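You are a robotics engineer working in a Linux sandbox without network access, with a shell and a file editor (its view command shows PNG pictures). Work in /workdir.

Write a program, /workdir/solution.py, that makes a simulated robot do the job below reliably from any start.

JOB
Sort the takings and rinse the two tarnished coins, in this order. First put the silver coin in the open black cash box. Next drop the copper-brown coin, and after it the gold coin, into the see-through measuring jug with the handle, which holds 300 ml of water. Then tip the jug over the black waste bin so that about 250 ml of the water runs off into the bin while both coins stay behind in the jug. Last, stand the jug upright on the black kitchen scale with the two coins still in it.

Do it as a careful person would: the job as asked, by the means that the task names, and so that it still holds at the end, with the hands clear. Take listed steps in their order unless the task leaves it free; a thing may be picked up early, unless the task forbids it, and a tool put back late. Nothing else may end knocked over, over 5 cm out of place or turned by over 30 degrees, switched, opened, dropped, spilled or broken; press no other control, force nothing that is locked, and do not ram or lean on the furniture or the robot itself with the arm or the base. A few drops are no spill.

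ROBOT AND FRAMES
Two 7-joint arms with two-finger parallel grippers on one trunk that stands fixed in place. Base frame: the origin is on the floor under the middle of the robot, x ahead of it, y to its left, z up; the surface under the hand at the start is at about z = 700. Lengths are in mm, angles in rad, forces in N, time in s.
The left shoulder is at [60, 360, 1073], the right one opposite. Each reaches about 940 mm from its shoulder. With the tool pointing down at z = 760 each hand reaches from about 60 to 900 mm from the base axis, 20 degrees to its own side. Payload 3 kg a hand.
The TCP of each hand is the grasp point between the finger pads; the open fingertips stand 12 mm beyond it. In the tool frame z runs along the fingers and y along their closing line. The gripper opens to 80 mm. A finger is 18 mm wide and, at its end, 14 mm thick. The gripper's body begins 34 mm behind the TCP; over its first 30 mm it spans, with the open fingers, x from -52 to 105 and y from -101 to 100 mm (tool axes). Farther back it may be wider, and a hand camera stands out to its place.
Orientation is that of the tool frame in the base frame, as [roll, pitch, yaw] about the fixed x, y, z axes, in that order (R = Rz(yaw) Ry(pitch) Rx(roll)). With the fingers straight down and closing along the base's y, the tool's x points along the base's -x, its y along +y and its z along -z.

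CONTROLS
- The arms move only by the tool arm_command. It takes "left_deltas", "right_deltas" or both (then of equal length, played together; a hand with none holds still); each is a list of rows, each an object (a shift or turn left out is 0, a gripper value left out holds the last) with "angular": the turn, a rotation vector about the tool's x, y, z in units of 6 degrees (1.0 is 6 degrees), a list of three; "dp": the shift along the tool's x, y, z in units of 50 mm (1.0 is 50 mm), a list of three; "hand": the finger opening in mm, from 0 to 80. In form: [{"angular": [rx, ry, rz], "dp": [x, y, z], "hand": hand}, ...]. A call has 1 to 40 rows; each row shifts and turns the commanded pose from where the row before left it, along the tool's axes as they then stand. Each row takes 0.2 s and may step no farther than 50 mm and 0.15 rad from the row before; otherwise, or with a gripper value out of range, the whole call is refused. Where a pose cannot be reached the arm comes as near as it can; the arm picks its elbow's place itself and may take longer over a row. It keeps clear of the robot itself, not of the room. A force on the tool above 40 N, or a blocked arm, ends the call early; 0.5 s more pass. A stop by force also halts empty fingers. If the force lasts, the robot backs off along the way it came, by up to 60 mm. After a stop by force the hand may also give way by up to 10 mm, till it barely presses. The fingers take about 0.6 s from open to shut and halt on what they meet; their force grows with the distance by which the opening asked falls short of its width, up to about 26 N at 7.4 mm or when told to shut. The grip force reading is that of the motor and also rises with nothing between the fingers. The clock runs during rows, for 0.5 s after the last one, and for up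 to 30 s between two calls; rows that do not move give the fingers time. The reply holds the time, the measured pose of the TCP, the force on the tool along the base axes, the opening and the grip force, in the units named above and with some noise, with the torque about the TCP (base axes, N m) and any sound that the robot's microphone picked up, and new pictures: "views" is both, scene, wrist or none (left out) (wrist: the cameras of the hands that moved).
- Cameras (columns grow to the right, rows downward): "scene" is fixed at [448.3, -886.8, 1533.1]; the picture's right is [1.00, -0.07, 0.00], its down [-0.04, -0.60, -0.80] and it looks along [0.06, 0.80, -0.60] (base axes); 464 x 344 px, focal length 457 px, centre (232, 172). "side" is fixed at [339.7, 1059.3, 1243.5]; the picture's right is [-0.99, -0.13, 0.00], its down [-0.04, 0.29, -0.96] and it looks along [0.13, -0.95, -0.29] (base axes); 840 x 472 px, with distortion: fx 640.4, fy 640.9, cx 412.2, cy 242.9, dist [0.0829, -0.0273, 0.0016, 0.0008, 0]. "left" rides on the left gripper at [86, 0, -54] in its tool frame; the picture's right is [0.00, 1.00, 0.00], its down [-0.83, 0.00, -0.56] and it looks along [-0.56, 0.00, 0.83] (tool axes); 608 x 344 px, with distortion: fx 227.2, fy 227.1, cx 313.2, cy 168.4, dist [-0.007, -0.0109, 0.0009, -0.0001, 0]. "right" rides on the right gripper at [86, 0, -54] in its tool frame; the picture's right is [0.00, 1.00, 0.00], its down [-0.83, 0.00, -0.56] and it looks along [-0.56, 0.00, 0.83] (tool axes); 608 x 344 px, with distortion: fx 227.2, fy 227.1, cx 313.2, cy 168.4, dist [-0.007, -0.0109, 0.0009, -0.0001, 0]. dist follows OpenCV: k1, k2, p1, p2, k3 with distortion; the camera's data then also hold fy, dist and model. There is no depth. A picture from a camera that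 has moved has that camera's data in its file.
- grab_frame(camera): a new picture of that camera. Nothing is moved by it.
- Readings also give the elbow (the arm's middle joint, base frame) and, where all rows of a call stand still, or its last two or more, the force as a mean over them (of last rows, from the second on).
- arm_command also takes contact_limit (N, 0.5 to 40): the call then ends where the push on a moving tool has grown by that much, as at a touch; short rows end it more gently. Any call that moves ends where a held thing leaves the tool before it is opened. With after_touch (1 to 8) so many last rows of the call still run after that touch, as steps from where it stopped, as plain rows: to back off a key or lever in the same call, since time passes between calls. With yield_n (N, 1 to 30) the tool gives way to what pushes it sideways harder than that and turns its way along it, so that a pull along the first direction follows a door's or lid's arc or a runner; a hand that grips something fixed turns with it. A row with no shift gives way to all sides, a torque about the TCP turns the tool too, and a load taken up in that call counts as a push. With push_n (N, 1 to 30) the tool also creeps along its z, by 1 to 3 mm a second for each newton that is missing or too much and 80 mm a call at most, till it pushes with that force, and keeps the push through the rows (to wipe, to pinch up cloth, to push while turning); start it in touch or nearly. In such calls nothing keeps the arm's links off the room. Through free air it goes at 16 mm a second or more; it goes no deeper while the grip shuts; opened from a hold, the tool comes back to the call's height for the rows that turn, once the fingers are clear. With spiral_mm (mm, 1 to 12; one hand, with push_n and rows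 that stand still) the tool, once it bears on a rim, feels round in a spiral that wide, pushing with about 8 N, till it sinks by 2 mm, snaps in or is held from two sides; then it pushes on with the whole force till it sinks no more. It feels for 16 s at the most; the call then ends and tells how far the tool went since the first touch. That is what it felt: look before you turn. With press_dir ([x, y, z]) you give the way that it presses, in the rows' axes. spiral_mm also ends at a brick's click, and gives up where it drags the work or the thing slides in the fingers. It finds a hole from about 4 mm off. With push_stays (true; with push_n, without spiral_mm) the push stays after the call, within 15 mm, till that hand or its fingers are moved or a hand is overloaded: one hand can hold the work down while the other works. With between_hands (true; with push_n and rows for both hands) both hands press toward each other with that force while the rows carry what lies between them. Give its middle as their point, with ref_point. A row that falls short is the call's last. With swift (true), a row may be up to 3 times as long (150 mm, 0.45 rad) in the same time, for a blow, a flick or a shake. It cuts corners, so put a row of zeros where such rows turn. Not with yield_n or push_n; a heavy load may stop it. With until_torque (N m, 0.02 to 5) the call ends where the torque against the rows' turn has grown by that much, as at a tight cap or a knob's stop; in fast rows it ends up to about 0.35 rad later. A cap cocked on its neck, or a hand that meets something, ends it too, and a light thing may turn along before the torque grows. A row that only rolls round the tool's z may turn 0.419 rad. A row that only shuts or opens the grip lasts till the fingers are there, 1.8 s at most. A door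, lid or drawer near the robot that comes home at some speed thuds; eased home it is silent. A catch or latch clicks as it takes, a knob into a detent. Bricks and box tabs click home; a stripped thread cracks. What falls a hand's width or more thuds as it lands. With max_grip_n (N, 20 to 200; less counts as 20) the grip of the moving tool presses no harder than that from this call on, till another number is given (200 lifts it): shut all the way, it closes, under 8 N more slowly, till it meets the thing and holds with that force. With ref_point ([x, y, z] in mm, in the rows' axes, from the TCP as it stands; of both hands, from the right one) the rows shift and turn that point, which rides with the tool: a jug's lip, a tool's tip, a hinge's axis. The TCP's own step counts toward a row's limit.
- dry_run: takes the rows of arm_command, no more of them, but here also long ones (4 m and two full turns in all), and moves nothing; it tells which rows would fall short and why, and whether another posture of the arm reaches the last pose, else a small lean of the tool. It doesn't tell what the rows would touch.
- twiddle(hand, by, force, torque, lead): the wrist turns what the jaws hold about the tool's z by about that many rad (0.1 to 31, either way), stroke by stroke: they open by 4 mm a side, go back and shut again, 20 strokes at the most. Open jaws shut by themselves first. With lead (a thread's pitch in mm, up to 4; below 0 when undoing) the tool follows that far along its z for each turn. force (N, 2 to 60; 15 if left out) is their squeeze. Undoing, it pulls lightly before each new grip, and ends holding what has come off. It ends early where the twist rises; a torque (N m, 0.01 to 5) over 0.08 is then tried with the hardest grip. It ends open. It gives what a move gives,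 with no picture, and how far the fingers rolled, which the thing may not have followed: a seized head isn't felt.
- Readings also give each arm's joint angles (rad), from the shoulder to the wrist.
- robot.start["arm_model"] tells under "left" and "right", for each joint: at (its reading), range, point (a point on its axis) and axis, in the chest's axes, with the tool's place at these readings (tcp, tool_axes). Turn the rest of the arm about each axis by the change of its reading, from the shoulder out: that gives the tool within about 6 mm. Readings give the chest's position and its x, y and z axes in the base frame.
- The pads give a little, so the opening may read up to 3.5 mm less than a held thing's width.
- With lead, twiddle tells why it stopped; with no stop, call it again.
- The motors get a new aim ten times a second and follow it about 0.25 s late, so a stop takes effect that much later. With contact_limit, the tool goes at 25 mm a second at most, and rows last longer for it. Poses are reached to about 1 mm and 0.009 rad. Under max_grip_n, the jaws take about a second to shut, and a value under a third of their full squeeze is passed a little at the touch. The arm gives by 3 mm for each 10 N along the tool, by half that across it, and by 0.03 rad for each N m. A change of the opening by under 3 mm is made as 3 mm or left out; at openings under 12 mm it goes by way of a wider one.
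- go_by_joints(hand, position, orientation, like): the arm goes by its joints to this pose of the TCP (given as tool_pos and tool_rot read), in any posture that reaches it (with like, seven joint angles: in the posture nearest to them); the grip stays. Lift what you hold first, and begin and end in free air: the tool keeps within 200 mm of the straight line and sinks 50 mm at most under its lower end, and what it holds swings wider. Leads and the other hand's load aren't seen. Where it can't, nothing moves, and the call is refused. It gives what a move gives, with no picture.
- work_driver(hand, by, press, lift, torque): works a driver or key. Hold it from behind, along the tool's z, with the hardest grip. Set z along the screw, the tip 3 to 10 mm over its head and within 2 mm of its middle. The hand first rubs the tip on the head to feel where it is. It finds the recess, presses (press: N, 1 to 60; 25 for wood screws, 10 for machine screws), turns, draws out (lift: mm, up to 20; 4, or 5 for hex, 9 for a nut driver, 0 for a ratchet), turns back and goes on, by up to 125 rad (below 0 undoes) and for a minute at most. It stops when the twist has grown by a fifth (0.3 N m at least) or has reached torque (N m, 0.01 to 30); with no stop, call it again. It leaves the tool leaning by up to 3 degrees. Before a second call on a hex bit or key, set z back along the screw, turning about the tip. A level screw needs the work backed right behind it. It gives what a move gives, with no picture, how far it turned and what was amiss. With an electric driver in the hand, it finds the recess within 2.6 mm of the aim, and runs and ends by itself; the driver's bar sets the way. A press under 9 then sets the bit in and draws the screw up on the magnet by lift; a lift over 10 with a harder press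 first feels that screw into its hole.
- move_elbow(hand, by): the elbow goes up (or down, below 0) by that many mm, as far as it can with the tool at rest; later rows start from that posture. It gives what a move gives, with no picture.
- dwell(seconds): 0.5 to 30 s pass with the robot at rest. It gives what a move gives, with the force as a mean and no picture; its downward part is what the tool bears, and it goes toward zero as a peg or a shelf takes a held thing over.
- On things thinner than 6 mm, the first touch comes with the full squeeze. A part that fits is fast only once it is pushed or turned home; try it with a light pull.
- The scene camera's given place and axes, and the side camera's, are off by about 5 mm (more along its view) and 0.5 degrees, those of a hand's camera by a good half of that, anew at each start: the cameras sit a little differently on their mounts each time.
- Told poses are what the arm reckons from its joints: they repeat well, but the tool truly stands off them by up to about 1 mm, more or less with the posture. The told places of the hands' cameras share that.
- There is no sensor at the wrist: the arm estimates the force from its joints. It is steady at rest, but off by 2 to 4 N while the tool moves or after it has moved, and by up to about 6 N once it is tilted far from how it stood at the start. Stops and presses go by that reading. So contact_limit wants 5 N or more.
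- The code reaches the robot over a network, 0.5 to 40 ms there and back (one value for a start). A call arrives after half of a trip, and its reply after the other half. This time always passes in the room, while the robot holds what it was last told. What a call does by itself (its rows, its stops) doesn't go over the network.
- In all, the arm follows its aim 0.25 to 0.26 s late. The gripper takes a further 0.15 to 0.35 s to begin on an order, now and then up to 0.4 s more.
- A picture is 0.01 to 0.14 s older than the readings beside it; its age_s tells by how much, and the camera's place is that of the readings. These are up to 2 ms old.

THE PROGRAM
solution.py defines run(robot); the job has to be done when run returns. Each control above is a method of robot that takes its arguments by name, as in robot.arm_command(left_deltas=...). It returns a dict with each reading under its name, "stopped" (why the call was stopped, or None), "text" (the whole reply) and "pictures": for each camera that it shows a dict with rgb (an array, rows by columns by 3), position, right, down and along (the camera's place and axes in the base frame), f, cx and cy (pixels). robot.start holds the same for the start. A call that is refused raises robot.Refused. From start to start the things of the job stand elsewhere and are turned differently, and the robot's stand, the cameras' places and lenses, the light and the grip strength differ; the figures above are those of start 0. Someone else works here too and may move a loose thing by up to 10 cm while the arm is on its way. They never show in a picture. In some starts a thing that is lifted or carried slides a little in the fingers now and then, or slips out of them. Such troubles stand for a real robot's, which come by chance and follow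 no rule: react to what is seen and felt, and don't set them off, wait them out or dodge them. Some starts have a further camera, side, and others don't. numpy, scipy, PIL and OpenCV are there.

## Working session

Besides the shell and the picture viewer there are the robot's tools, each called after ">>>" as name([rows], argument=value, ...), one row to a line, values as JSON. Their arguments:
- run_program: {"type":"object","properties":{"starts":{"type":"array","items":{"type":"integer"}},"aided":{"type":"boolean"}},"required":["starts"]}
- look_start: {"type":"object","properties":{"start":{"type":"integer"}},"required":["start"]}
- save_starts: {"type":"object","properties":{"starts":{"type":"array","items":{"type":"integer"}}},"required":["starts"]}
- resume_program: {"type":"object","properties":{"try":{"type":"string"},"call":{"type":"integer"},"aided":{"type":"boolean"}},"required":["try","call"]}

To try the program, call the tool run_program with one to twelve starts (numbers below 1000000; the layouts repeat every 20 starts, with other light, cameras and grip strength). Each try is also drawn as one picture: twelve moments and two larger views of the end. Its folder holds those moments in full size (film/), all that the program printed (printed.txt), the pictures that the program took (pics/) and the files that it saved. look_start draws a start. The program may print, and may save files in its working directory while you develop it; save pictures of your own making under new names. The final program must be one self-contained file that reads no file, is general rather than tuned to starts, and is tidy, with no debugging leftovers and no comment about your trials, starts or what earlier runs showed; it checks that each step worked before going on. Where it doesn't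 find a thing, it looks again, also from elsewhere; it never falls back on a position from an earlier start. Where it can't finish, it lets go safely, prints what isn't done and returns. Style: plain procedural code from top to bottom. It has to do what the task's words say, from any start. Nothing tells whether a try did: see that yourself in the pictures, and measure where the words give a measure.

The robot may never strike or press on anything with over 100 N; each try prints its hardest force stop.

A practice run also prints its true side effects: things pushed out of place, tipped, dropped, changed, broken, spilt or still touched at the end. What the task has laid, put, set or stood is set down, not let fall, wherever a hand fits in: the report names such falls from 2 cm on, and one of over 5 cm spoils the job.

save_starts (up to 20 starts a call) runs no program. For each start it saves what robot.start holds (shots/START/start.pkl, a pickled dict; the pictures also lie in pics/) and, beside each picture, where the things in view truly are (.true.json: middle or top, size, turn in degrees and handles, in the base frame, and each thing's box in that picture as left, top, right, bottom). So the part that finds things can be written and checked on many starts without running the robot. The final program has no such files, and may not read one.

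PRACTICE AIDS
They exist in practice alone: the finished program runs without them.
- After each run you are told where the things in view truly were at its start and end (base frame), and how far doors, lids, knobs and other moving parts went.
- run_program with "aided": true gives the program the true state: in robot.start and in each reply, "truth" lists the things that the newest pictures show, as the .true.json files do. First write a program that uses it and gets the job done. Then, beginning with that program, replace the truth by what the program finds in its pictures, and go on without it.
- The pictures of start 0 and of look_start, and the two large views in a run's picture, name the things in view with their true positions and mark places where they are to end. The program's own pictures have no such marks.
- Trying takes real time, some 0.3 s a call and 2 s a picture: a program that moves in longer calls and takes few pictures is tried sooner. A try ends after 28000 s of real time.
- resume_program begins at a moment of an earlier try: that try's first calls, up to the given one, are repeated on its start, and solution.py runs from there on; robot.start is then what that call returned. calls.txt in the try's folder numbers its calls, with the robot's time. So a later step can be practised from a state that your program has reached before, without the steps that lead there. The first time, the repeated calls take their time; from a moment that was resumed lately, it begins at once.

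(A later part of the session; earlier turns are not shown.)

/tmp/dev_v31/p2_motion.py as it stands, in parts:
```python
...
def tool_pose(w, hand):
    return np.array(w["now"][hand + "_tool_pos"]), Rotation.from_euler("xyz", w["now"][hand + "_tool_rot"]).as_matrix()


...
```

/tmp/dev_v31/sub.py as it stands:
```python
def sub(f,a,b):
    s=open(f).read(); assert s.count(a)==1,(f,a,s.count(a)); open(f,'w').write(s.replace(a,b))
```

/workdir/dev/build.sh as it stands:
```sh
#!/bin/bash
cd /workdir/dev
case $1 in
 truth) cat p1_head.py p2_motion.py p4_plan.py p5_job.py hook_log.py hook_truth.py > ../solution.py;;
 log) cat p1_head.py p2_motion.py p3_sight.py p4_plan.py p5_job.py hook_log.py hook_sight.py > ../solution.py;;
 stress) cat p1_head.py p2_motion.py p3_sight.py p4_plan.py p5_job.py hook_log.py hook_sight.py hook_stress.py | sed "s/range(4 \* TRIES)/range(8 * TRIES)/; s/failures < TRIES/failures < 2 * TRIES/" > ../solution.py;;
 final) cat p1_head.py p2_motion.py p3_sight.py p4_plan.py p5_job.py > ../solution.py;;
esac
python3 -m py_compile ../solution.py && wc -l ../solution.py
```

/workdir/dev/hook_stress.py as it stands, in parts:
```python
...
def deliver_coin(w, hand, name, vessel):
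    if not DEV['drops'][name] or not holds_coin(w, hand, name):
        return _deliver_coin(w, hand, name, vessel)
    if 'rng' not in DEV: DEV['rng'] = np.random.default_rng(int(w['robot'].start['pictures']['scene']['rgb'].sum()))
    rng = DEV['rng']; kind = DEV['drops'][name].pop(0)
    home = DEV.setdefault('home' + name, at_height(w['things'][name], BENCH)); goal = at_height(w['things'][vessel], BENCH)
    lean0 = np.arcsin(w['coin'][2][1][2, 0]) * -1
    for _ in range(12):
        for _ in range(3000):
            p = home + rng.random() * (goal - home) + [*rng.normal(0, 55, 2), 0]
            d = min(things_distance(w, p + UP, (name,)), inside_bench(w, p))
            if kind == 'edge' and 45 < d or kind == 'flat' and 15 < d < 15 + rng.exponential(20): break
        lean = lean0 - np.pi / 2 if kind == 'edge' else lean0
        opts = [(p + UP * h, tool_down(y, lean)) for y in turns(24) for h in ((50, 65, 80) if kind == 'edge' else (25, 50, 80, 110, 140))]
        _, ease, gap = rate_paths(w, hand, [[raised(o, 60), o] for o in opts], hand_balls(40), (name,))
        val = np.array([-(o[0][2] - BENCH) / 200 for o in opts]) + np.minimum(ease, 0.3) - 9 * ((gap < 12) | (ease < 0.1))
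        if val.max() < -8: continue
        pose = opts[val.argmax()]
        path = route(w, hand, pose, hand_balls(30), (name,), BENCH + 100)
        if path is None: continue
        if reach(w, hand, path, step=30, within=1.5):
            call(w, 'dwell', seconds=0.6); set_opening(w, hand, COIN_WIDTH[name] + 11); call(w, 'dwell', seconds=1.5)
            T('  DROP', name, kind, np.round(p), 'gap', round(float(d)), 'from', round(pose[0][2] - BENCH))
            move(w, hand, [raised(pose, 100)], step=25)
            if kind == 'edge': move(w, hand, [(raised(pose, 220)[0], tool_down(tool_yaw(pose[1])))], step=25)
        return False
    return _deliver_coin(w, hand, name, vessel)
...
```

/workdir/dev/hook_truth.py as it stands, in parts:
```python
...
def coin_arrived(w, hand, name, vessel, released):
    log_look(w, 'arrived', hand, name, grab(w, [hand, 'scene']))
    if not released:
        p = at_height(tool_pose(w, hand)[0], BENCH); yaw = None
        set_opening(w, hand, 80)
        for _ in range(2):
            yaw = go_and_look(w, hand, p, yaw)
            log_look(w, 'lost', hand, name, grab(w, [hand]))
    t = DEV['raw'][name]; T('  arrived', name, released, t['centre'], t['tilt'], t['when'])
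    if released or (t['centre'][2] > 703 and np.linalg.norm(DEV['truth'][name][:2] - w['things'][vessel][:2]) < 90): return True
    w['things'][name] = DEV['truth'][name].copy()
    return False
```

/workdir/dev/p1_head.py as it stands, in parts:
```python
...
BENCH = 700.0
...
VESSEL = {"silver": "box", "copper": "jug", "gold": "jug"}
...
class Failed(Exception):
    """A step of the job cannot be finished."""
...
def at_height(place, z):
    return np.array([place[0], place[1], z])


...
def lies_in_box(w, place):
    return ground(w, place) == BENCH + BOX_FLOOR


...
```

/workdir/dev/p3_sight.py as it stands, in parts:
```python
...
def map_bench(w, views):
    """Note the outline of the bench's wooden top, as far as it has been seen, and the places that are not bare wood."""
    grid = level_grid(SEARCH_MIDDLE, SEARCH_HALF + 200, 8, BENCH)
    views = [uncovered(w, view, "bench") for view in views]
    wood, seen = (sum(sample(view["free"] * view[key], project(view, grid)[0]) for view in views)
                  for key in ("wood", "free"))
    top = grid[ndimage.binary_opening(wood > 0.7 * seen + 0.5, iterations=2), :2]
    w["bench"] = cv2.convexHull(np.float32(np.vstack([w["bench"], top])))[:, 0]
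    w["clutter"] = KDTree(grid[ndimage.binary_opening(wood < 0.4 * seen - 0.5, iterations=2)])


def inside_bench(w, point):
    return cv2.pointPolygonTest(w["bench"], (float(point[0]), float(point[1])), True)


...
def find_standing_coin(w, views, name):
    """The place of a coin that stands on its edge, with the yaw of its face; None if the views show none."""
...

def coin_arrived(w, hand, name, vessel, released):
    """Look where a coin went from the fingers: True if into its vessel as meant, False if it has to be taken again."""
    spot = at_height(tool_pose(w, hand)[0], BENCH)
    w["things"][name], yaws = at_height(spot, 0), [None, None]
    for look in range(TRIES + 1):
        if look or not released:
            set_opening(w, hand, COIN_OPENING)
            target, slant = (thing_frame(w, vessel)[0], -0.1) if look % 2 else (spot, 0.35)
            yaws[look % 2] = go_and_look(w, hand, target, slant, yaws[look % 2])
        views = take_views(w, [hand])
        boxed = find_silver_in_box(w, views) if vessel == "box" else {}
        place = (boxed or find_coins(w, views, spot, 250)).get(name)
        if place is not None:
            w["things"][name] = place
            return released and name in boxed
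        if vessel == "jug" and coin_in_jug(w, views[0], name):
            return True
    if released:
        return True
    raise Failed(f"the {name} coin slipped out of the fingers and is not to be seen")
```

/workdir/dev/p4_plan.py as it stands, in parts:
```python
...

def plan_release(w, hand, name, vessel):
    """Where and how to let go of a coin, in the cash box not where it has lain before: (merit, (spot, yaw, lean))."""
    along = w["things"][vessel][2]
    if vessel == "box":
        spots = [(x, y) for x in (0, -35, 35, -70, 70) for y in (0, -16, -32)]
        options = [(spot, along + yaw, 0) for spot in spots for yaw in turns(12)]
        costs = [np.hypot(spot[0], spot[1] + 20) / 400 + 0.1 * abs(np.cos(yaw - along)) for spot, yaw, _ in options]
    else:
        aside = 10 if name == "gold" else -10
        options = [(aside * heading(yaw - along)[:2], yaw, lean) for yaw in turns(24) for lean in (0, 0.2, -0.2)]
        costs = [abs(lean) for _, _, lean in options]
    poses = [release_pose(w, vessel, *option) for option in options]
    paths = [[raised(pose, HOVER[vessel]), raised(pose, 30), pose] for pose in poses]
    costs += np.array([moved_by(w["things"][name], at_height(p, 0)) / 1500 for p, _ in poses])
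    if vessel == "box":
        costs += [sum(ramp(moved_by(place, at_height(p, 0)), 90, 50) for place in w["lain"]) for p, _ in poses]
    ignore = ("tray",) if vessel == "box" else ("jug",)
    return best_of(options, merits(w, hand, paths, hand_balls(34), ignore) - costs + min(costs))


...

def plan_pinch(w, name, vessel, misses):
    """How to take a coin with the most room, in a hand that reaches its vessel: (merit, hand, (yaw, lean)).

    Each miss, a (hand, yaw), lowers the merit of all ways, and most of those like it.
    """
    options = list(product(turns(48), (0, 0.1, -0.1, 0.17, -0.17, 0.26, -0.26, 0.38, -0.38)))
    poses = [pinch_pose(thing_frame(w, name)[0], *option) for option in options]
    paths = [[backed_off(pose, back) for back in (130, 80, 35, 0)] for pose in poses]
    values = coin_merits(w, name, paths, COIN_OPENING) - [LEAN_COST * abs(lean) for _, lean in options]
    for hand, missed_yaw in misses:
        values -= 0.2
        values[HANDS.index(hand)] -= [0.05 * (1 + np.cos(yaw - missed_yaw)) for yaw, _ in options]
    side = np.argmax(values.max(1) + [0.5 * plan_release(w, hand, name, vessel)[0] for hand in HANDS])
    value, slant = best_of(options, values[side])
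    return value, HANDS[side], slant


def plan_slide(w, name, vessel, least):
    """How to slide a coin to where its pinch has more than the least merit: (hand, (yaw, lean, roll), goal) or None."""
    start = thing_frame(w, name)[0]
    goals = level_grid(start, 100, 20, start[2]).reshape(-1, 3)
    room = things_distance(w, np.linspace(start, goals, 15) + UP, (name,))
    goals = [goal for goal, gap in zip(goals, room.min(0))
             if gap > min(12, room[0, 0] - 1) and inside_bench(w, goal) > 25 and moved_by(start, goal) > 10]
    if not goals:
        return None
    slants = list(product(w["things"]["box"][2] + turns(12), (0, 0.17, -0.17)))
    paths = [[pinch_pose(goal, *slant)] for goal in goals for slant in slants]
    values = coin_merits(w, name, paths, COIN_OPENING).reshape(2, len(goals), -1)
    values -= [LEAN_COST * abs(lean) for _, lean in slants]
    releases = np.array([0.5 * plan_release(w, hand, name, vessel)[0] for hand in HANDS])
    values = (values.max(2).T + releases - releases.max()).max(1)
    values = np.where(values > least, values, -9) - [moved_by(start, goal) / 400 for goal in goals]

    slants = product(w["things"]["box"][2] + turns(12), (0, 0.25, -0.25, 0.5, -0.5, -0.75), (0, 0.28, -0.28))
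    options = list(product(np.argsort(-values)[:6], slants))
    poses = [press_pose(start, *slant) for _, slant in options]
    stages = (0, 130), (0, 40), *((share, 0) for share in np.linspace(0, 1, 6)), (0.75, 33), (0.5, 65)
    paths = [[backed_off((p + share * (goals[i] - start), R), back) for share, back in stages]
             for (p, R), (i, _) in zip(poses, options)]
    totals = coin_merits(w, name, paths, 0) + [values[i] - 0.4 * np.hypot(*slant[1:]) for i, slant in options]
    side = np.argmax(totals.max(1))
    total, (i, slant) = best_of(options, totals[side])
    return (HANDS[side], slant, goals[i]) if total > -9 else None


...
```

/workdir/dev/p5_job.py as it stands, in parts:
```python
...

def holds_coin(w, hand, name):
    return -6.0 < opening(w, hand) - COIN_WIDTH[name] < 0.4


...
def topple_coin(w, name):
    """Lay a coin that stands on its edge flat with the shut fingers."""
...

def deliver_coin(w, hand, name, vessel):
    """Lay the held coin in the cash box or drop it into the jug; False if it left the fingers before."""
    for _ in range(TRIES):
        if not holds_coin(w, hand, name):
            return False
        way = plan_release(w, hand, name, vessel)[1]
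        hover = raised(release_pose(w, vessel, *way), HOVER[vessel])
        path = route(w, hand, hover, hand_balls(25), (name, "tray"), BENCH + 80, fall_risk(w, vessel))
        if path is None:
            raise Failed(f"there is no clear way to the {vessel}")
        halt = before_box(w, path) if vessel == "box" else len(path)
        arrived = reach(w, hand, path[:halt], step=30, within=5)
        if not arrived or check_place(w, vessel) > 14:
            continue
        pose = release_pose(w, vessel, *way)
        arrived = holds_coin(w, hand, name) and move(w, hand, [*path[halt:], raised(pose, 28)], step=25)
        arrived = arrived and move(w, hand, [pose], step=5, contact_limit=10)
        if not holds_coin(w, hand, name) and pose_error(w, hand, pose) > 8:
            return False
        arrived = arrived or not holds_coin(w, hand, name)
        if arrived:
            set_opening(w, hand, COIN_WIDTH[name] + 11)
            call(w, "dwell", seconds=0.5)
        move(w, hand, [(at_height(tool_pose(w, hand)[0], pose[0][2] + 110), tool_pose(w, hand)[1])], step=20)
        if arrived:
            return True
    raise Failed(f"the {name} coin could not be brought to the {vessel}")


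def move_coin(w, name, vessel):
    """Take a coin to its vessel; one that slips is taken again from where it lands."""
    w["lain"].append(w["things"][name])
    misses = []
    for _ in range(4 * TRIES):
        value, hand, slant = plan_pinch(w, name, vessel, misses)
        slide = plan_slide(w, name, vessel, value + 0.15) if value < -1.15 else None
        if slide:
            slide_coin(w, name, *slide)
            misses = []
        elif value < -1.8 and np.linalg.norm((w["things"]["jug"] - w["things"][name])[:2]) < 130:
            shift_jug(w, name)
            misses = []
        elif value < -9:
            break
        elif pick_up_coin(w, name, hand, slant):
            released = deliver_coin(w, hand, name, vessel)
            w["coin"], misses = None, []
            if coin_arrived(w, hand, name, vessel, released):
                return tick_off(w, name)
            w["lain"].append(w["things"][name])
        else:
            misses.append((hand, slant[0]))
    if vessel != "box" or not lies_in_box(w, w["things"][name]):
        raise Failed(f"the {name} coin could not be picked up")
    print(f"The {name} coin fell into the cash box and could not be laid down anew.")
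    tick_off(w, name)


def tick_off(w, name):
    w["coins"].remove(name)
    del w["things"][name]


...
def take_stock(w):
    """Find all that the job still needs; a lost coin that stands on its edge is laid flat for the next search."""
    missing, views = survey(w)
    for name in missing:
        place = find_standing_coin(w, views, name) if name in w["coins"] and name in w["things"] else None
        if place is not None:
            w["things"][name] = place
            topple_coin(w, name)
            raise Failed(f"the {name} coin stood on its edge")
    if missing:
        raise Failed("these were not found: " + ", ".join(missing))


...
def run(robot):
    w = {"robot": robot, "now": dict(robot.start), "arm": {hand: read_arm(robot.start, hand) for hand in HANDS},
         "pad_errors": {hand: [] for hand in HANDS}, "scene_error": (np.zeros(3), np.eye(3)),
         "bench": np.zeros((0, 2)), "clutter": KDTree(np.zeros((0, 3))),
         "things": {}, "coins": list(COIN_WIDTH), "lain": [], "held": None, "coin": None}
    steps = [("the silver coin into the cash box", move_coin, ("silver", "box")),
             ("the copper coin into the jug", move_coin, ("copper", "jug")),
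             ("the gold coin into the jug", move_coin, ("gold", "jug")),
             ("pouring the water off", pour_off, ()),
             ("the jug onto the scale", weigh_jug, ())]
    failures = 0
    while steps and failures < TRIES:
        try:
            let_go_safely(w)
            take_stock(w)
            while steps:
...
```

View /workdir/v/a.png

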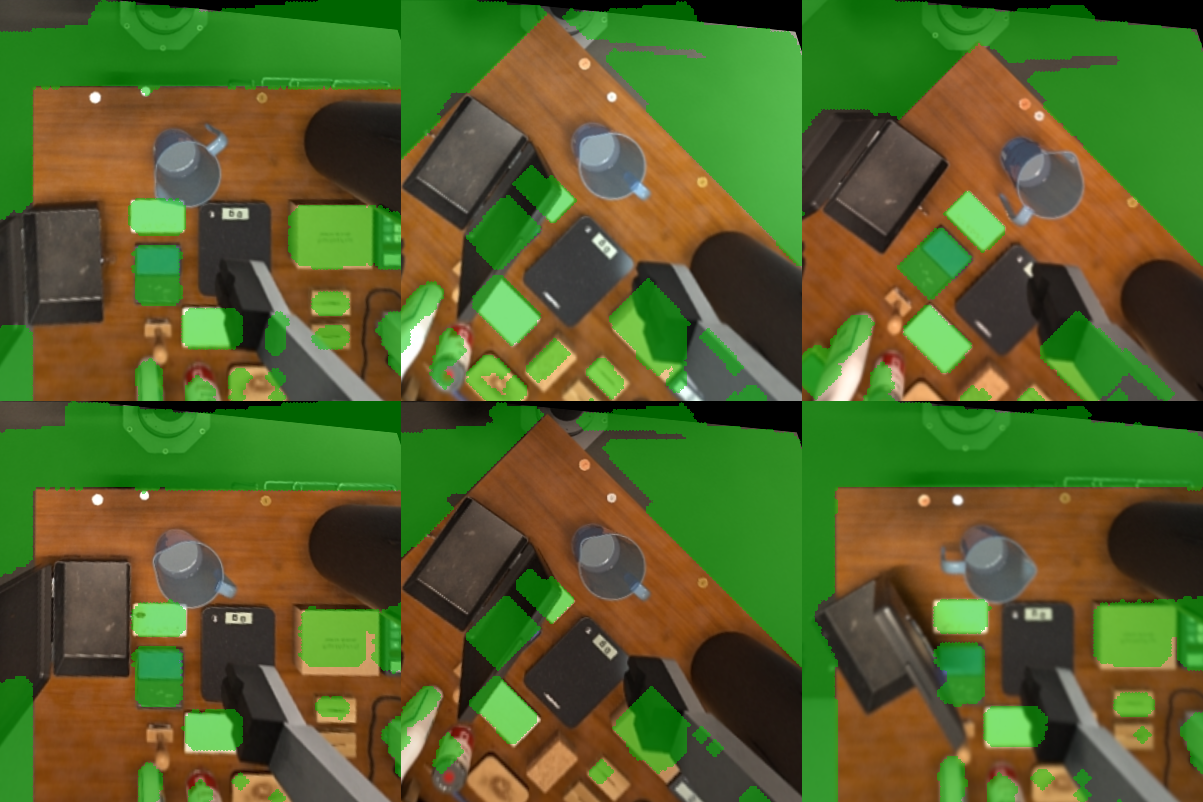

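```bash
cd /workdir/dev; python3 - <<'E'
from sub import sub
import re
f='p3_sight.py'
sub(f,'''    w["clutter"] = KDTree(grid[ndimage.binary_opening(wood < 0.4 * seen - 0.5, iterations=2)])
''','''    covered = grid[ndimage.binary_opening(wood < 0.4 * seen - 0.5, iterations=2)]
    w["clutter"] = KDTree(covered[[inside_bench(w, point) > 40 for point in covered]])
''')
sub(f,"def coin_arrived(w, hand, name, vessel, released):","def coin_arrived(w, hand, name, released):")
sub(f,"    spot = at_height(tool_pose(w, hand)[0], BENCH)\n","    spot, vessel = at_height(tool_pose(w, hand)[0], BENCH), VESSEL[name]\n")
f='p4_plan.py'
sub(f,"def plan_release(w, hand, name, vessel):","def plan_release(w, hand, name):")
sub(f,'''    along = w["things"][vessel][2]\n''','''    vessel = VESSEL[name]\n    along = w["things"][vessel][2]\n''')
sub(f,"def plan_pinch(w, name, vessel, misses):","def plan_pinch(w, name, misses):")
sub(f,"def plan_slide(w, name, vessel, least):","def plan_slide(w, name, least):")
s=open(f).read().replace("plan_release(w, hand, name, vessel)","plan_release(w, hand, name)"); open(f,'w').write(s)
f='p5_job.py'
sub(f,'''def deliver_coin(w, hand, name, vessel):
    """Lay the held coin in the cash box or drop it into the jug; False if it left the fingers before."""
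''','''def deliver_coin(w, hand, name):
    """Lay the held coin in the cash box or drop it into the jug; False if it left the fingers before."""
    vessel = VESSEL[name]
''')
sub(f,"plan_release(w, hand, name, vessel)","plan_release(w, hand, name)")
sub(f,'''def move_coin(w, name, vessel):
    """Take a coin to its vessel; one that slips is taken again from where it lands."""
''','''def move_coin(w, name):
    """Take a coin to its vessel; one that slips is taken again from where it lands."""
    if name not in w["coins"]:
        return
''')
sub(f,"plan_pinch(w, name, vessel, misses)","plan_pinch(w, name, misses)")
sub(f,"plan_slide(w, name, vessel, value","plan_slide(w, name, value")
sub(f,"deliver_coin(w, hand, name, vessel)","deliver_coin(w, hand, name)")
sub(f,"coin_arrived(w, hand, name, vessel, released)","coin_arrived(w, hand, name, released)")
sub(f,'''    if vessel != "box" or not lies_in_box(w, w["things"][name]):''','''    if VESSEL[name] != "box" or not lies_in_box(w, w["things"][name]):''')
sub(f,'''def tick_off(w, name):''','''def was_over_vessel(w, name):
    if VESSEL[name] == "box":
        return lies_in_box(w, w["things"][name])
    return np.linalg.norm((w["things"][name] - w["things"]["jug"])[:2]) < 35


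def tick_off(w, name):''')
sub(f,'''    for name in missing:
        place = find_standing_coin(w, views, name) if name in w["coins"] and name in w["things"] else None
        if place is not None:
            w["things"][name] = place
            topple_coin(w, name)
            raise Failed(f"the {name} coin stood on its edge")
''','''    for name in [name for name in w["coins"] if name in missing and name in w["things"]]:
        place = find_standing_coin(w, views, name)
        if place is not None:
            w["things"][name] = place
            topple_coin(w, name)
            raise Failed(f"the {name} coin stood on its edge")
        if was_over_vessel(w, name):
            print(f"The {name} coin slipped over the {VESSEL[name]} and is nowhere else: it is taken to be in there.")
            tick_off(w, name)
            missing.remove(name)
''')
for a in ('"silver", "box"','"copper", "jug"','"gold", "jug"'): sub(f,f'move_coin, ({a}))',f'move_coin, ({a.split(",")[0]},))')
for f in ('hook_sight.py','hook_stress.py'):
    s=open(f).read().replace("name, vessel, released","name, released").replace("name, vessel, misses","name, misses").replace("hand, name, vessel)","hand, name)").replace("w['things'][vessel]","w['things'][VESSEL[name]]"); open(f,'w').write(s)
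E
sed -n '/^def take_stock/,/^def let_go/p' p5_job.py; ./build.sh stress
```

```text
def take_stock(w):
    """Find all that the job still needs; a lost coin that stands on its edge is laid flat for the next search."""
    missing, views = survey(w)
    for name in [name for name in w["coins"] if name in missing and name in w["things"]]:
        place = find_standing_coin(w, views, name)
        if place is not None:
            w["things"][name] = place
            topple_coin(w, name)
            raise Failed(f"the {name} coin stood on its edge")
        if was_over_vessel(w, name):
            print(f"The {name} coin slipped over the {VESSEL[name]} and is nowhere else: it is taken to be in there.")
            tick_off(w, name)
            missing.remove(name)
    if missing:
        raise Failed("these were not found: " + ", ".join(missing))


def let_go_safely(w):
1709 ../solution.py
```

```bash
cd /workdir/dev; ls; cat build.sh; wc -l p*.py; ls /workdir
```

```text
build.sh
cam.py
e1.py
e2.py
e3.py
e4.py
e5.py
f1.py
f10.py
f11.py
f12.py
f13.py
f2.py
f3.py
f4.py
f5.py
f6.py
f7.py
f8.py
f9.py
fin.py
g1.py
g2.py
g3.py
g4.py
g5.py
g6.py
h1.py
h2.py
h3.py
h4.py
h5.py
hook_log.py
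hook_sight.py
hook_stress.py
hook_truth.py
i1.py
i2.py
i3.py
j1.py
k1.py
k2.py
k3.py
k4.py
k5.py
k6.py
k7.py
kin.py
lk.py
lm.py
mkres.sh
mont.py
p1_head.py
p2_motion.py
p3_sight.py
p4_plan.py
p5_job.py
sl.py
ss.py
sub.py
sumr.py
t1.py
t10.py
t11.py
t2.py
t3.py
t4.py
t5.py
t6.py
t7.py
t8.py
t9.py
tr.py
truth.py
x1.py
x_head.py
xlib.py
#!/bin/bash
cd /workdir/dev
case $1 in
 truth) cat p1_head.py p2_motion.py p4_plan.py p5_job.py hook_log.py hook_truth.py > ../solution.py;;
 log) cat p1_head.py p2_motion.py p3_sight.py p4_plan.py p5_job.py hook_log.py hook_sight.py > ../solution.py;;
 stress) cat p1_head.py p2_motion.py p3_sight.py p4_plan.py p5_job.py hook_log.py hook_sight.py hook_stress.py | sed "s/range(4 \* TRIES)/range(8 * TRIES)/; s/failures < TRIES/failures < 2 * TRIES/" > ../solution.py;;
 final) cat p1_head.py p2_motion.py p3_sight.py p4_plan.py p5_job.py > ../solution.py;;
esac
python3 -m py_compile ../solution.py && wc -l ../solution.py
  163 p1_head.py
  284 p2_motion.py
  558 p3_sight.py
  201 p4_plan.py
  383 p5_job.py
 1589 total
__pycache__
dev
pics
runs
shots
solution.py
start0
v
```

```bash
cd /workdir/dev; cat p1_head.py p2_motion.py
```

```text
"""Sort three coins, rinse two of them in the jug, pour the water off and stand the jug on the scale.

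Lengths are in mm and angles in rad, in the robot's base frame unless said otherwise.
A thing's place is (x, y, yaw) on the bench. `w` is a dict with the robot, its latest
readings and all that is known of the room.
"""
from itertools import product

import cv2
import numpy as np
from scipy import ndimage
from scipy.optimize import linear_sum_assignment
from scipy.spatial import KDTree
from scipy.spatial.transform import Rotation, Slerp

UP = np.array([0.0, 0.0, 1.0])
HANDS = ("left", "right")
BENCH = 700.0
TRAVEL_HEIGHT = BENCH + 340
SEARCH_MIDDLE, SEARCH_HALF = (650.0, 0.0), 520.0
TRIES = 4

VESSEL = {"silver": "box", "copper": "jug", "gold": "jug"}
COIN_WIDTH = {"silver": 21.0, "copper": 26.0, "gold": 23.0}
# Colours as the logarithms of green over red and of blue over green.
COIN_TINT = {"silver": (-0.07, -0.09), "copper": (-0.45, -0.45), "gold": (-0.26, -0.7)}
COIN_OPENING = 42.0

# The jug's own frame: origin under the middle of its base, x toward the handle, z up.
JUG_HEIGHT = 145.0
JUG_LIP = np.array([-72.0, 0.0, 144.0])
JUG_GRIP = np.array([78.0, 0.0, 114.0])
JUG_GRIP_WIDTH, JUG_OPENING = 48.0, 76.0
WATER_ML, POUR_ML = 300.0, 250.0
# The water that the jug can keep (ml) at a tilt toward its spout (degrees).
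KEPT_ML, KEPT_TILT = (4, 26, 45, 71, 129, 188, 300), (84.8, 81.3, 78.4, 75.5, 70.2, 65.2, 56.0)

BIN_HEIGHT, BIN_RADIUS = 270.0, 120.0
BOX_HALF = np.array([125.0, 84.0, 26.5])
LID_ANGLE = np.radians(105)
BOX_FLOOR = 4.0
SCALE_HALF = np.array([81.0, 107.0, 9.0])
SCALE_HEIGHT, PAN_OFFSET = 18.0, 18.0


class Failed(Exception):
    """A step of the job cannot be finished."""


# ---------------------------------------------------------------- geometry

def unit(v):
    return v / np.linalg.norm(v)


def wrap(angle):
    return (angle + np.pi) % (2 * np.pi) - np.pi


def heading(yaw):
    return np.array([np.cos(yaw), np.sin(yaw), 0.0])


def bearing(v):
    return np.arctan2(v[..., 1], v[..., 0])


def turns(count):
    return np.arange(count) * 2 * np.pi / count


def about(axis, angle):
    return Rotation.from_euler(axis, angle).as_matrix()


def at_height(place, z):
    return np.array([place[0], place[1], z])


def tool_down(yaw, lean=0.0):
    """Fingers down, the camera looking toward yaw; with lean they point that way too."""
    return about("z", yaw) @ about("y", -lean) @ np.diag([-1.0, 1.0, -1.0])


def tool_yaw(R):
    return np.arctan2(-R[..., 1, 0] - R[..., 0, 1], R[..., 1, 1] - R[..., 0, 0])


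def open_lid():
    """The middle, axes and half sizes of the cash box's lid; the hinge is at +y."""
    axes = about("x", -LID_ANGLE)
    hinge = np.array([0.0, BOX_HALF[1], 2 * BOX_HALF[2]])
    half = np.array([BOX_HALF[0], BOX_HALF[1], 13.0])
    return hinge + axes @ [0, -half[1], half[2]], axes, half


def place_frame(place, z=BENCH):
    return at_height(place, z), about("z", place[2])


def rim_distance(aside, above):
    return np.hypot(np.maximum(aside, 0), np.maximum(above, 0)) + np.minimum(np.maximum(aside, above), 0)


def cone_distance(X, place, low_radius, top_radius, low, top):
    radius = np.interp(X[..., 2], [low, top], [low_radius, top_radius])
    return rim_distance(np.linalg.norm(X[..., :2] - place[:2], axis=-1) - radius, X[..., 2] - top)


def block_distance(X, middle, axes, half):
    outside = np.abs((X - middle) @ axes) - half
    return np.linalg.norm(np.maximum(outside, 0), axis=-1) + np.minimum(outside.max(-1), 0)


def solid_distance(name, X):
    """How far points in a thing's own frame are outside it, or outside the cash box's lid or the walls of its tray."""
    if name == "jug":
        cones = (0, 50, 60, 0, 145), (-57, 0, 16, 100, 145), (72, 12, 12, 0, 137), (90, 13, 13, 0, 137)
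        return np.min([cone_distance(X, (out, 0), *cone) for out, *cone in cones], 0)
    if name == "box":
        return np.minimum(block_distance(X, UP * BOX_HALF[2], np.eye(3), BOX_HALF), solid_distance("lid", X))
    if name == "lid":
        return block_distance(X, *open_lid())
    if name == "tray":
        aside = np.abs(block_distance(X[..., :2], 0, np.eye(2), BOX_HALF[:2] - 3)) - 3
        return rim_distance(aside, X[..., 2] - 2 * BOX_HALF[2])
    if name == "scale":
        return block_distance(X, (0, -PAN_OFFSET, SCALE_HALF[2]), np.eye(3), SCALE_HALF)
    if name == "bin":
        return cone_distance(X, (0, 0), 99, BIN_RADIUS + 3, 0, BIN_HEIGHT)
    return cone_distance(X, (0, 0), 14, 14, 0, 2)


def ground(w, place):
    """The height of what a thing at this place stands on."""
    for name, height in (("scale", SCALE_HEIGHT), ("box", BOX_FLOOR)):
        if name in w["things"]:
            origin, axes = place_frame(w["things"][name])
            if solid_distance(name, (at_height(place, BENCH + 9) - origin) @ axes) < 0:
                return BENCH + height
    return BENCH


def thing_frame(w, name):
    place = w["things"][name]
    return place_frame(place, BENCH if name in ("bin", "box", "scale") else ground(w, place))


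def lies_in_box(w, place):
    return ground(w, place) == BENCH + BOX_FLOOR


def things_distance(w, X, ignore):
    """How far points are from the nearest of the known things, or from where the bench is not bare."""
    distance = w["clutter"].query(X, distance_upper_bound=100)[0]
    for name in w["things"]:
        origin, axes = thing_frame(w, name)
        for part in ("tray", "lid") if name == "box" else (name,):
            if part not in ignore:
                distance = np.minimum(distance, solid_distance(part, (X - origin) @ axes))
    return distance


# ---------------------------------------------------------------- the arms

STRAIGHT_ELBOW = 0.47
FOLDED_WRIST = -0.25

# Balls (x, y, z, radius) in the tool frame that enclose the hand, its camera and the last links.
HAND_BALLS = np.array(
    [(0, y, z, 31) for y in range(-78, 79, 26) for z in (-62, -85)]
    + [(-39, y, z, 17) for y in (-7, 7) for z in (-55, -72)]
    + [(94, 0, -66, 24), (55, 0, -85, 15), (0, -68, -130, 27)]
    + [(0, 0, -130, 47), (0, 0, -165, 47), (0, 0, -207, 58), (0, 0, -240, 50)], float)
# The same for the jug, in its own frame.
JUG_BALLS = np.array(
    [(0, 0, 50, 54), (0, 0, 90, 58), (-60, 0, 133, 15), (94, 0, 38, 13), (94, 0, 75, 13)]
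    + [(r * np.cos(a), r * np.sin(a), z, 15) for r, z in ((38, 13), (46, 132))
       for a in turns(8)], float)


def read_arm(start, hand):
    """The arm's joint axes and limits in the base frame."""
    model = start["arm_model"][hand]
    axes, origin = np.array(start["chest axes"]).T, np.array(start["chest position"])
    limits = np.array(model["range"])
    arm = {"at": np.array(model["at"]), "low": limits[:, 0], "high": limits[:, 1],
           "point": np.array(model["point"]) @ axes.T + origin,
           "axis": np.array([unit(axes @ a) for a in model["axis"]]),
           "tcp": axes @ model["tcp"] + origin,
           "R": Rotation.from_matrix(axes @ np.array(model["tool_axes"]).T).as_matrix()}
    arm["shoulder"] = arm["point"][0]
    arm["roll_sign"] = -np.sign(arm["axis"][6] @ arm["R"][:, 2])
    side = np.sign(arm["shoulder"][1])
    arm["rest"] = np.array([520.0, side * 560, BENCH + 580]), tool_down(-side * 1.25, 0.35)
    arm["parked"] = inverse(arm, arm["rest"][0][None], arm["rest"][1][None])[0]
    return arm


def forward(arm, q):
    """Tool places, tool axes, joint places and joint axes for rows of joint angles."""
    R, shift = np.tile(np.eye(3), (len(q), 1, 1)), np.zeros((len(q), 3))
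    points, axes = np.zeros((2, len(q), 7, 3))
    for j in range(7):
        points[:, j], axes[:, j] = R @ arm["point"][j] + shift, R @ arm["axis"][j]
        R = R @ Rotation.from_rotvec(np.outer(q[:, j] - arm["at"][j], arm["axis"][j])).as_matrix()
        shift = points[:, j] - R @ arm["point"][j]
    return R @ arm["tcp"] + shift, R @ arm["R"], points, axes


def inverse(arm, P, R, q=None):
    """Joint angles with the elbow up for rows of tool poses, and the ease of each (rad to spare)."""
    middle, half = (arm["low"] + arm["high"]) / 2, (arm["high"] - arm["low"]) / 2
    rounds = 24 if q is None else 9
    if q is None:
        out = bearing(P - arm["shoulder"])
        q = np.tile([0.0, 0.4, 0.0, 1.9, 0.0, 0.85, 0.0], (len(P), 1))
        q[:, 0] = out * arm["axis"][0, 2]
        q[:, 6] = middle[6] + wrap(arm["roll_sign"] * (tool_yaw(R) - out) - middle[6])
    for i in range(rounds + 1):
        tcp, axes_now, points, axes = forward(arm, q)
        miss = np.c_[(P - tcp) / 300, Rotation.from_matrix(R @ axes_now.transpose(0, 2, 1)).as_rotvec()]
        if i == rounds:
            break
        Jt = np.concatenate([np.cross(axes, tcp[:, None] - points) / 300, axes], 2)
        J = Jt.transpose(0, 2, 1)
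        drift = -0.4 * ((q - middle) / half) ** 7 - 0.2 * q * np.eye(7)[2]
        drift = drift[..., None] * (i < rounds - 3)
        step = (Jt @ np.linalg.solve(J @ Jt + 2e-3 * np.eye(6), miss[..., None] - J @ drift) + drift)[..., 0]
        q = np.clip(q + step / np.maximum(1, np.abs(step).max(1, keepdims=True) / 0.4), arm["low"], arm["high"])
    ease = np.minimum(q - arm["low"], arm["high"] - q).min(1)
    ease = np.minimum(ease, np.minimum(q[:, 3] - STRAIGHT_ELBOW, q[:, 5] - FOLDED_WRIST))
    short = 300 * np.linalg.norm(miss, axis=1)
    return q, np.where(short < 3, ease, -0.2 - short / 100)


def hand_balls(width, grip=None):
    """Balls for the fingers, the hand and a jug in it; the fingers' are small, as they may come close."""
    fingers = [(0, s * (width / 2 + out), z, -2) for s in (-1, 1) for out, z in ((7, 8), (14, -18))]
    balls = np.vstack([HAND_BALLS, fingers])
    if grip is None:
        return balls
    return np.vstack([balls, np.c_[(JUG_BALLS[:, :3] - grip[0]) @ grip[1], JUG_BALLS[:, 3]]])


def arm_balls(arm, q, balls):
    """Middles (pose, ball, xyz) and radii of the balls round a whole arm."""
    tcp, R, points, axes = forward(arm, q)
    elbow, wrist, across = points[:, 3], points[:, 5], axes[:, 5]
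    links = [wrist + t * (elbow - wrist) + bulge * across
             for t, bulge in ((0, 0), (0, 65), (0.2, 55), (0.4, 35), (0.6, 0), (0.8, 0), (1, 0))]
    hand = tcp[:, None] + balls[:, :3] @ R.transpose(0, 2, 1)
    return np.concatenate([hand, np.stack(links, 1)], 1), np.r_[balls[:, 3], np.full(len(links), 63.0)]


def clearance(w, hand, q, balls, ignore=()):
    """How far the arm stays from the things, the bench, the robot's stand and the other, parked arm."""
    X, radii = arm_balls(w["arm"][hand], q, balls)
    room = [things_distance(w, X, ignore), block_distance(X, (0, 0, 370), np.eye(3), (180, 480, 370))]
    room += [cone_distance(X, arm["shoulder"], 75, 75, 0, arm["shoulder"][2]) for arm in w["arm"].values()]
    other = w["arm"][other_hand(hand)]
    middles, sizes = arm_balls(other, other["parked"], HAND_BALLS[::3])
    room += [np.linalg.norm(X - middle, axis=-1) - size - 30 for middle, size in zip(middles[0], sizes)]
    gaps = np.min(room, 0) - radii
    body = len(HAND_BALLS)
    return np.minimum(gaps.min(1), (X[:, :body, 2] - radii[:body]).min(1) - BENCH + 10)


def rate_paths(w, hand, paths, balls, ignore=(), q=None):
    """Follow paths (lists of poses) in thought; the first joint angles, least ease and least clearance of each."""
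    ease, gap, first = np.inf, np.inf, None
    for poses in zip(*paths):
        q, spare = inverse(w["arm"][hand], np.array([p for p, _ in poses]), np.array([R for _, R in poses]), q)
        ease, gap = np.minimum(ease, spare), np.minimum(gap, clearance(w, hand, q, balls, ignore))
        first = q if first is None else first
    return first, ease, gap


def merit(ease, gap, wanted_gap=25.0):
    """0 where reach and room are ample, -1 where either is used up."""
    ease, gap = np.minimum(ease / 0.45 - 1, 0), np.minimum(gap / wanted_gap - 1, 0)
    return np.minimum(ease, gap) + 0.1 * np.maximum(ease, gap)


# ---------------------------------------------------------------- moving

def other_hand(hand):
    return HANDS[1 - HANDS.index(hand)]


def joints(w, hand):
    return np.array(w["now"][hand + "_joint angles"])


def opening(w, hand):
    return w["now"][hand + "_grip_width"]


def tool_pose(w, hand):
    return np.array(w["now"][hand + "_tool_pos"]), Rotation.from_euler("xyz", w["now"][hand + "_tool_rot"]).as_matrix()


def call(w, control, **arguments):
    reply = getattr(w["robot"], control)(**arguments)
    w["now"].update(reply)
    return reply


def make_rows(poses, step, turn):
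    """Rows of arm_command through the poses, which start and end softly."""
    P, R = np.array([p for p, _ in poses]), Rotation.from_matrix(np.array([R for _, R in poses]))
    effort = np.maximum(np.linalg.norm(np.diff(P, axis=0), axis=1) / step, (R[:-1].inv() * R[1:]).magnitude() / turn)
    knots = np.r_[0, np.cumsum(effort + 1e-6)]
    count = int(np.ceil(knots[-1]))
    shares = np.r_[0, 0.5, np.ones(count - 1), 0.5] if count > 2 else np.r_[0, np.ones(count)]
    times = np.minimum(np.cumsum(shares) / count, 1) * knots[-1]
    P, R = np.stack([np.interp(times, knots, c) for c in P.T], 1), Slerp(knots, R)(times)
    shifts = R[:-1].inv().apply(np.diff(P, axis=0)) / 50
    twists = (R[:-1].inv() * R[1:]).as_rotvec() / np.radians(6)
    return [{"dp": shift.tolist(), "angular": twist.tolist()} for shift, twist in zip(shifts, twists)]


def pose_error(w, hand, pose):
    p, R = tool_pose(w, hand)
    return max(np.linalg.norm(p - pose[0]), 100 * Rotation.from_matrix(R.T @ pose[1]).magnitude())


def move(w, hand, poses, step=45.0, turn=0.14, **options):
    """Lead the tool through the poses; False if the robot stopped it on the way."""
    rows = make_rows([tool_pose(w, hand)] + list(poses), step, turn)
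    for i in range(0, len(rows), 40):
        if call(w, "arm_command", **{hand + "_deltas": rows[i:i + 40]}, **options)["stopped"]:
            return False
    return True


def reach(w, hand, poses, step=45.0, turn=0.14, within=2.0):
    """Move, and make up for what is left at the end; False if the tool did not get there."""
    if not move(w, hand, poses, step, turn):
        return False
    for _ in range(2):
        if within < pose_error(w, hand, poses[-1]) < 40 and not move(w, hand, poses[-1:], step, turn):
            return False
    return pose_error(w, hand, poses[-1]) < within + 3


def set_opening(w, hand, width):
    if abs(opening(w, hand) - width) > 1.5:
        call(w, "arm_command", **{hand + "_deltas": [{"hand": width}]})


def touch_down(w, hand, pose):
    """Creep toward the pose; True if something was met before it."""
    return not move(w, hand, [pose], step=1.1, contact_limit=5)


def backed_off(pose, distance):
    return pose[0] - distance * pose[1][:, 2], pose[1]


def raised(pose, height):
    return pose[0] + UP * height, pose[1]


def step_aside(w, hand, pose, balls):
    """This pose of the hand with the jug, or one a little aside if something overhangs the jug there."""
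    shifts = [np.zeros(3), *(45 * heading(yaw) for yaw in turns(12))]
    stages = (0.5, 0), (1, 0), (1, 40), (1, 80), (1, 120)
    paths = [[(pose[0] + share * shift + UP * up, pose[1]) for share, up in stages] for shift in shifts]
    gaps = np.minimum(rate_paths(w, hand, paths, balls, ("jug",))[2], 25) - [10 * shift.any() for shift in shifts]
    return pose[0] + shifts[np.argmax(gaps)], pose[1]


def route(w, hand, goal, balls, ignore=(), lowest=0.0, risk=None):
    """A clear way to the goal: up, across (turning the way the wrist allows) and down."""
    arm, ends = w["arm"][hand], (tool_pose(w, hand), goal)
    (p0, R0), (p1, R1) = (step_aside(w, hand, end, balls) if w["held"] and end[0][2] < lowest else end for end in ends)
    q0, q1 = joints(w, hand), inverse(arm, p1[None], R1[None])[0][0]
    swing = arm["roll_sign"] * (q1[6] - q0[6]) + wrap(bearing(p1 - arm["shoulder"]) - bearing(p0 - arm["shoulder"]))
    swing += wrap(tool_yaw(R1) - tool_yaw(R0) - swing)
    shares = np.linspace(0, 1, 15)
    leans = Slerp([0, 1], Rotation.from_matrix([R0, about("z", -swing) @ R1]))(shares).as_matrix()
    turned = [about("z", t * swing) @ lean for t, lean in zip(shares, leans)]
    aside = heading(bearing(p1 - p0) + np.pi / 2)
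    from_ends = np.linalg.norm((p1 - p0)[:2]) * np.array([shares, 1 - shares])
    paths, costs = [], []
    heights = np.r_[BENCH + np.array([0, 130, 180, 240, 300, 350]), max(p0[2], p1[2]) + np.array([0, 30])]
    for height, slope, bow in product(heights, (np.inf, 1.4, 0.7), (0, -70, 70, -150, 150)):
        line = p0 + np.outer(shares, p1 - p0) + np.outer(bow * np.sin(np.pi * shares), aside)
        ramps = ((from_ends + 1) * slope + [[p0[2]], [p1[2]]]).min(0)
        line[:, 2] = np.maximum(np.maximum(line[:, 2], lowest), np.minimum(height, ramps))
        up, down = [(p0, R0), ((p0 + line[0]) / 2, R0)], [((p1 + line[-1]) / 2, R1), (p1, R1)]
        paths.append([*up, *zip(line, turned), *down, goal])
        points = np.vstack([p0, line, p1])
        costs.append(np.linalg.norm(np.diff(points, axis=0), axis=1).sum() / 2500 + (risk(points) if risk else 0))
    _, ease, gap = rate_paths(w, hand, [path[1:] for path in paths], balls, ignore, np.tile(q0, (len(paths), 1)))
    clear = (gap > min(2, clearance(w, hand, q0[None], balls, ignore)[0] - 2)) & (ease > -0.2)
    return paths[np.argmax(merit(ease + 0.2, gap, 35.0) - costs + 9 * clear)] if clear.any() else None


def lift_elbow(w, hand):
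    """Bring an elbow that has sunk outward, toward what may stand beside the robot, up again."""
    arm, (p, R) = w["arm"][hand], tool_pose(w, hand)
    sunk = forward(arm, inverse(arm, p[None], R[None])[0])[2][0, 3, 2] - w["now"][hand + "_elbow"][2]
    if sunk > 25:
        call(w, "move_elbow", hand=hand, by=float(sunk))


def travel(w, hand, goal):
    """Bring an empty hand to a pose in free air; by the joints if its way is barred or the shoulder turned over."""
    lift_elbow(w, hand)
    balls = hand_balls(opening(w, hand))
    path = route(w, hand, goal, balls, lowest=BENCH + 130)
    if path and reach(w, hand, path, within=4) and abs(joints(w, hand)[2]) < np.pi / 2:
        return True
    p, R = tool_pose(w, hand)
    move(w, hand, [(at_height(p, max(p[2], TRAVEL_HEIGHT)), R)])
    above = at_height(goal[0], max(goal[0][2], TRAVEL_HEIGHT))
    try:
        call(w, "go_by_joints", hand=hand, position=above.tolist(),
             orientation=Rotation.from_matrix(goal[1]).as_euler("xyz").tolist(),
             like=inverse(w["arm"][hand], above[None], goal[1][None])[0][0].tolist())
    except w["robot"].Refused:
        return False
    return reach(w, hand, [goal], within=4)


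def park(w, hand):
    """Out of the other arm's way, with the camera on the bench."""
    if pose_error(w, hand, w["arm"][hand]["rest"]) > 15:
        travel(w, hand, w["arm"][hand]["rest"])
        lift_elbow(w, hand)


def go_and_look(w, hand, target, slant, away_from):
    """Bring the hand over a point at a slant, from another side than the yaw `away_from`; the yaw taken."""
    options = [(yaw, height) for yaw in turns(12) for height in (230, 330)]
    poses = [(target + height * (UP - slant * heading(yaw)), tool_down(yaw)) for yaw, height in options]
    _, ease, gap = rate_paths(w, hand, [[pose] for pose in poses], hand_balls(opening(w, hand)))
    values = merit(ease, gap, 45.0) - [height / 1500 for _, height in options]
    if away_from is not None:
        values -= [0.4 * max(0, np.cos(yaw - away_from)) for yaw, _ in options]
    best = np.argmax(values)
    travel(w, hand, poses[best])
    return options[best][0]
```

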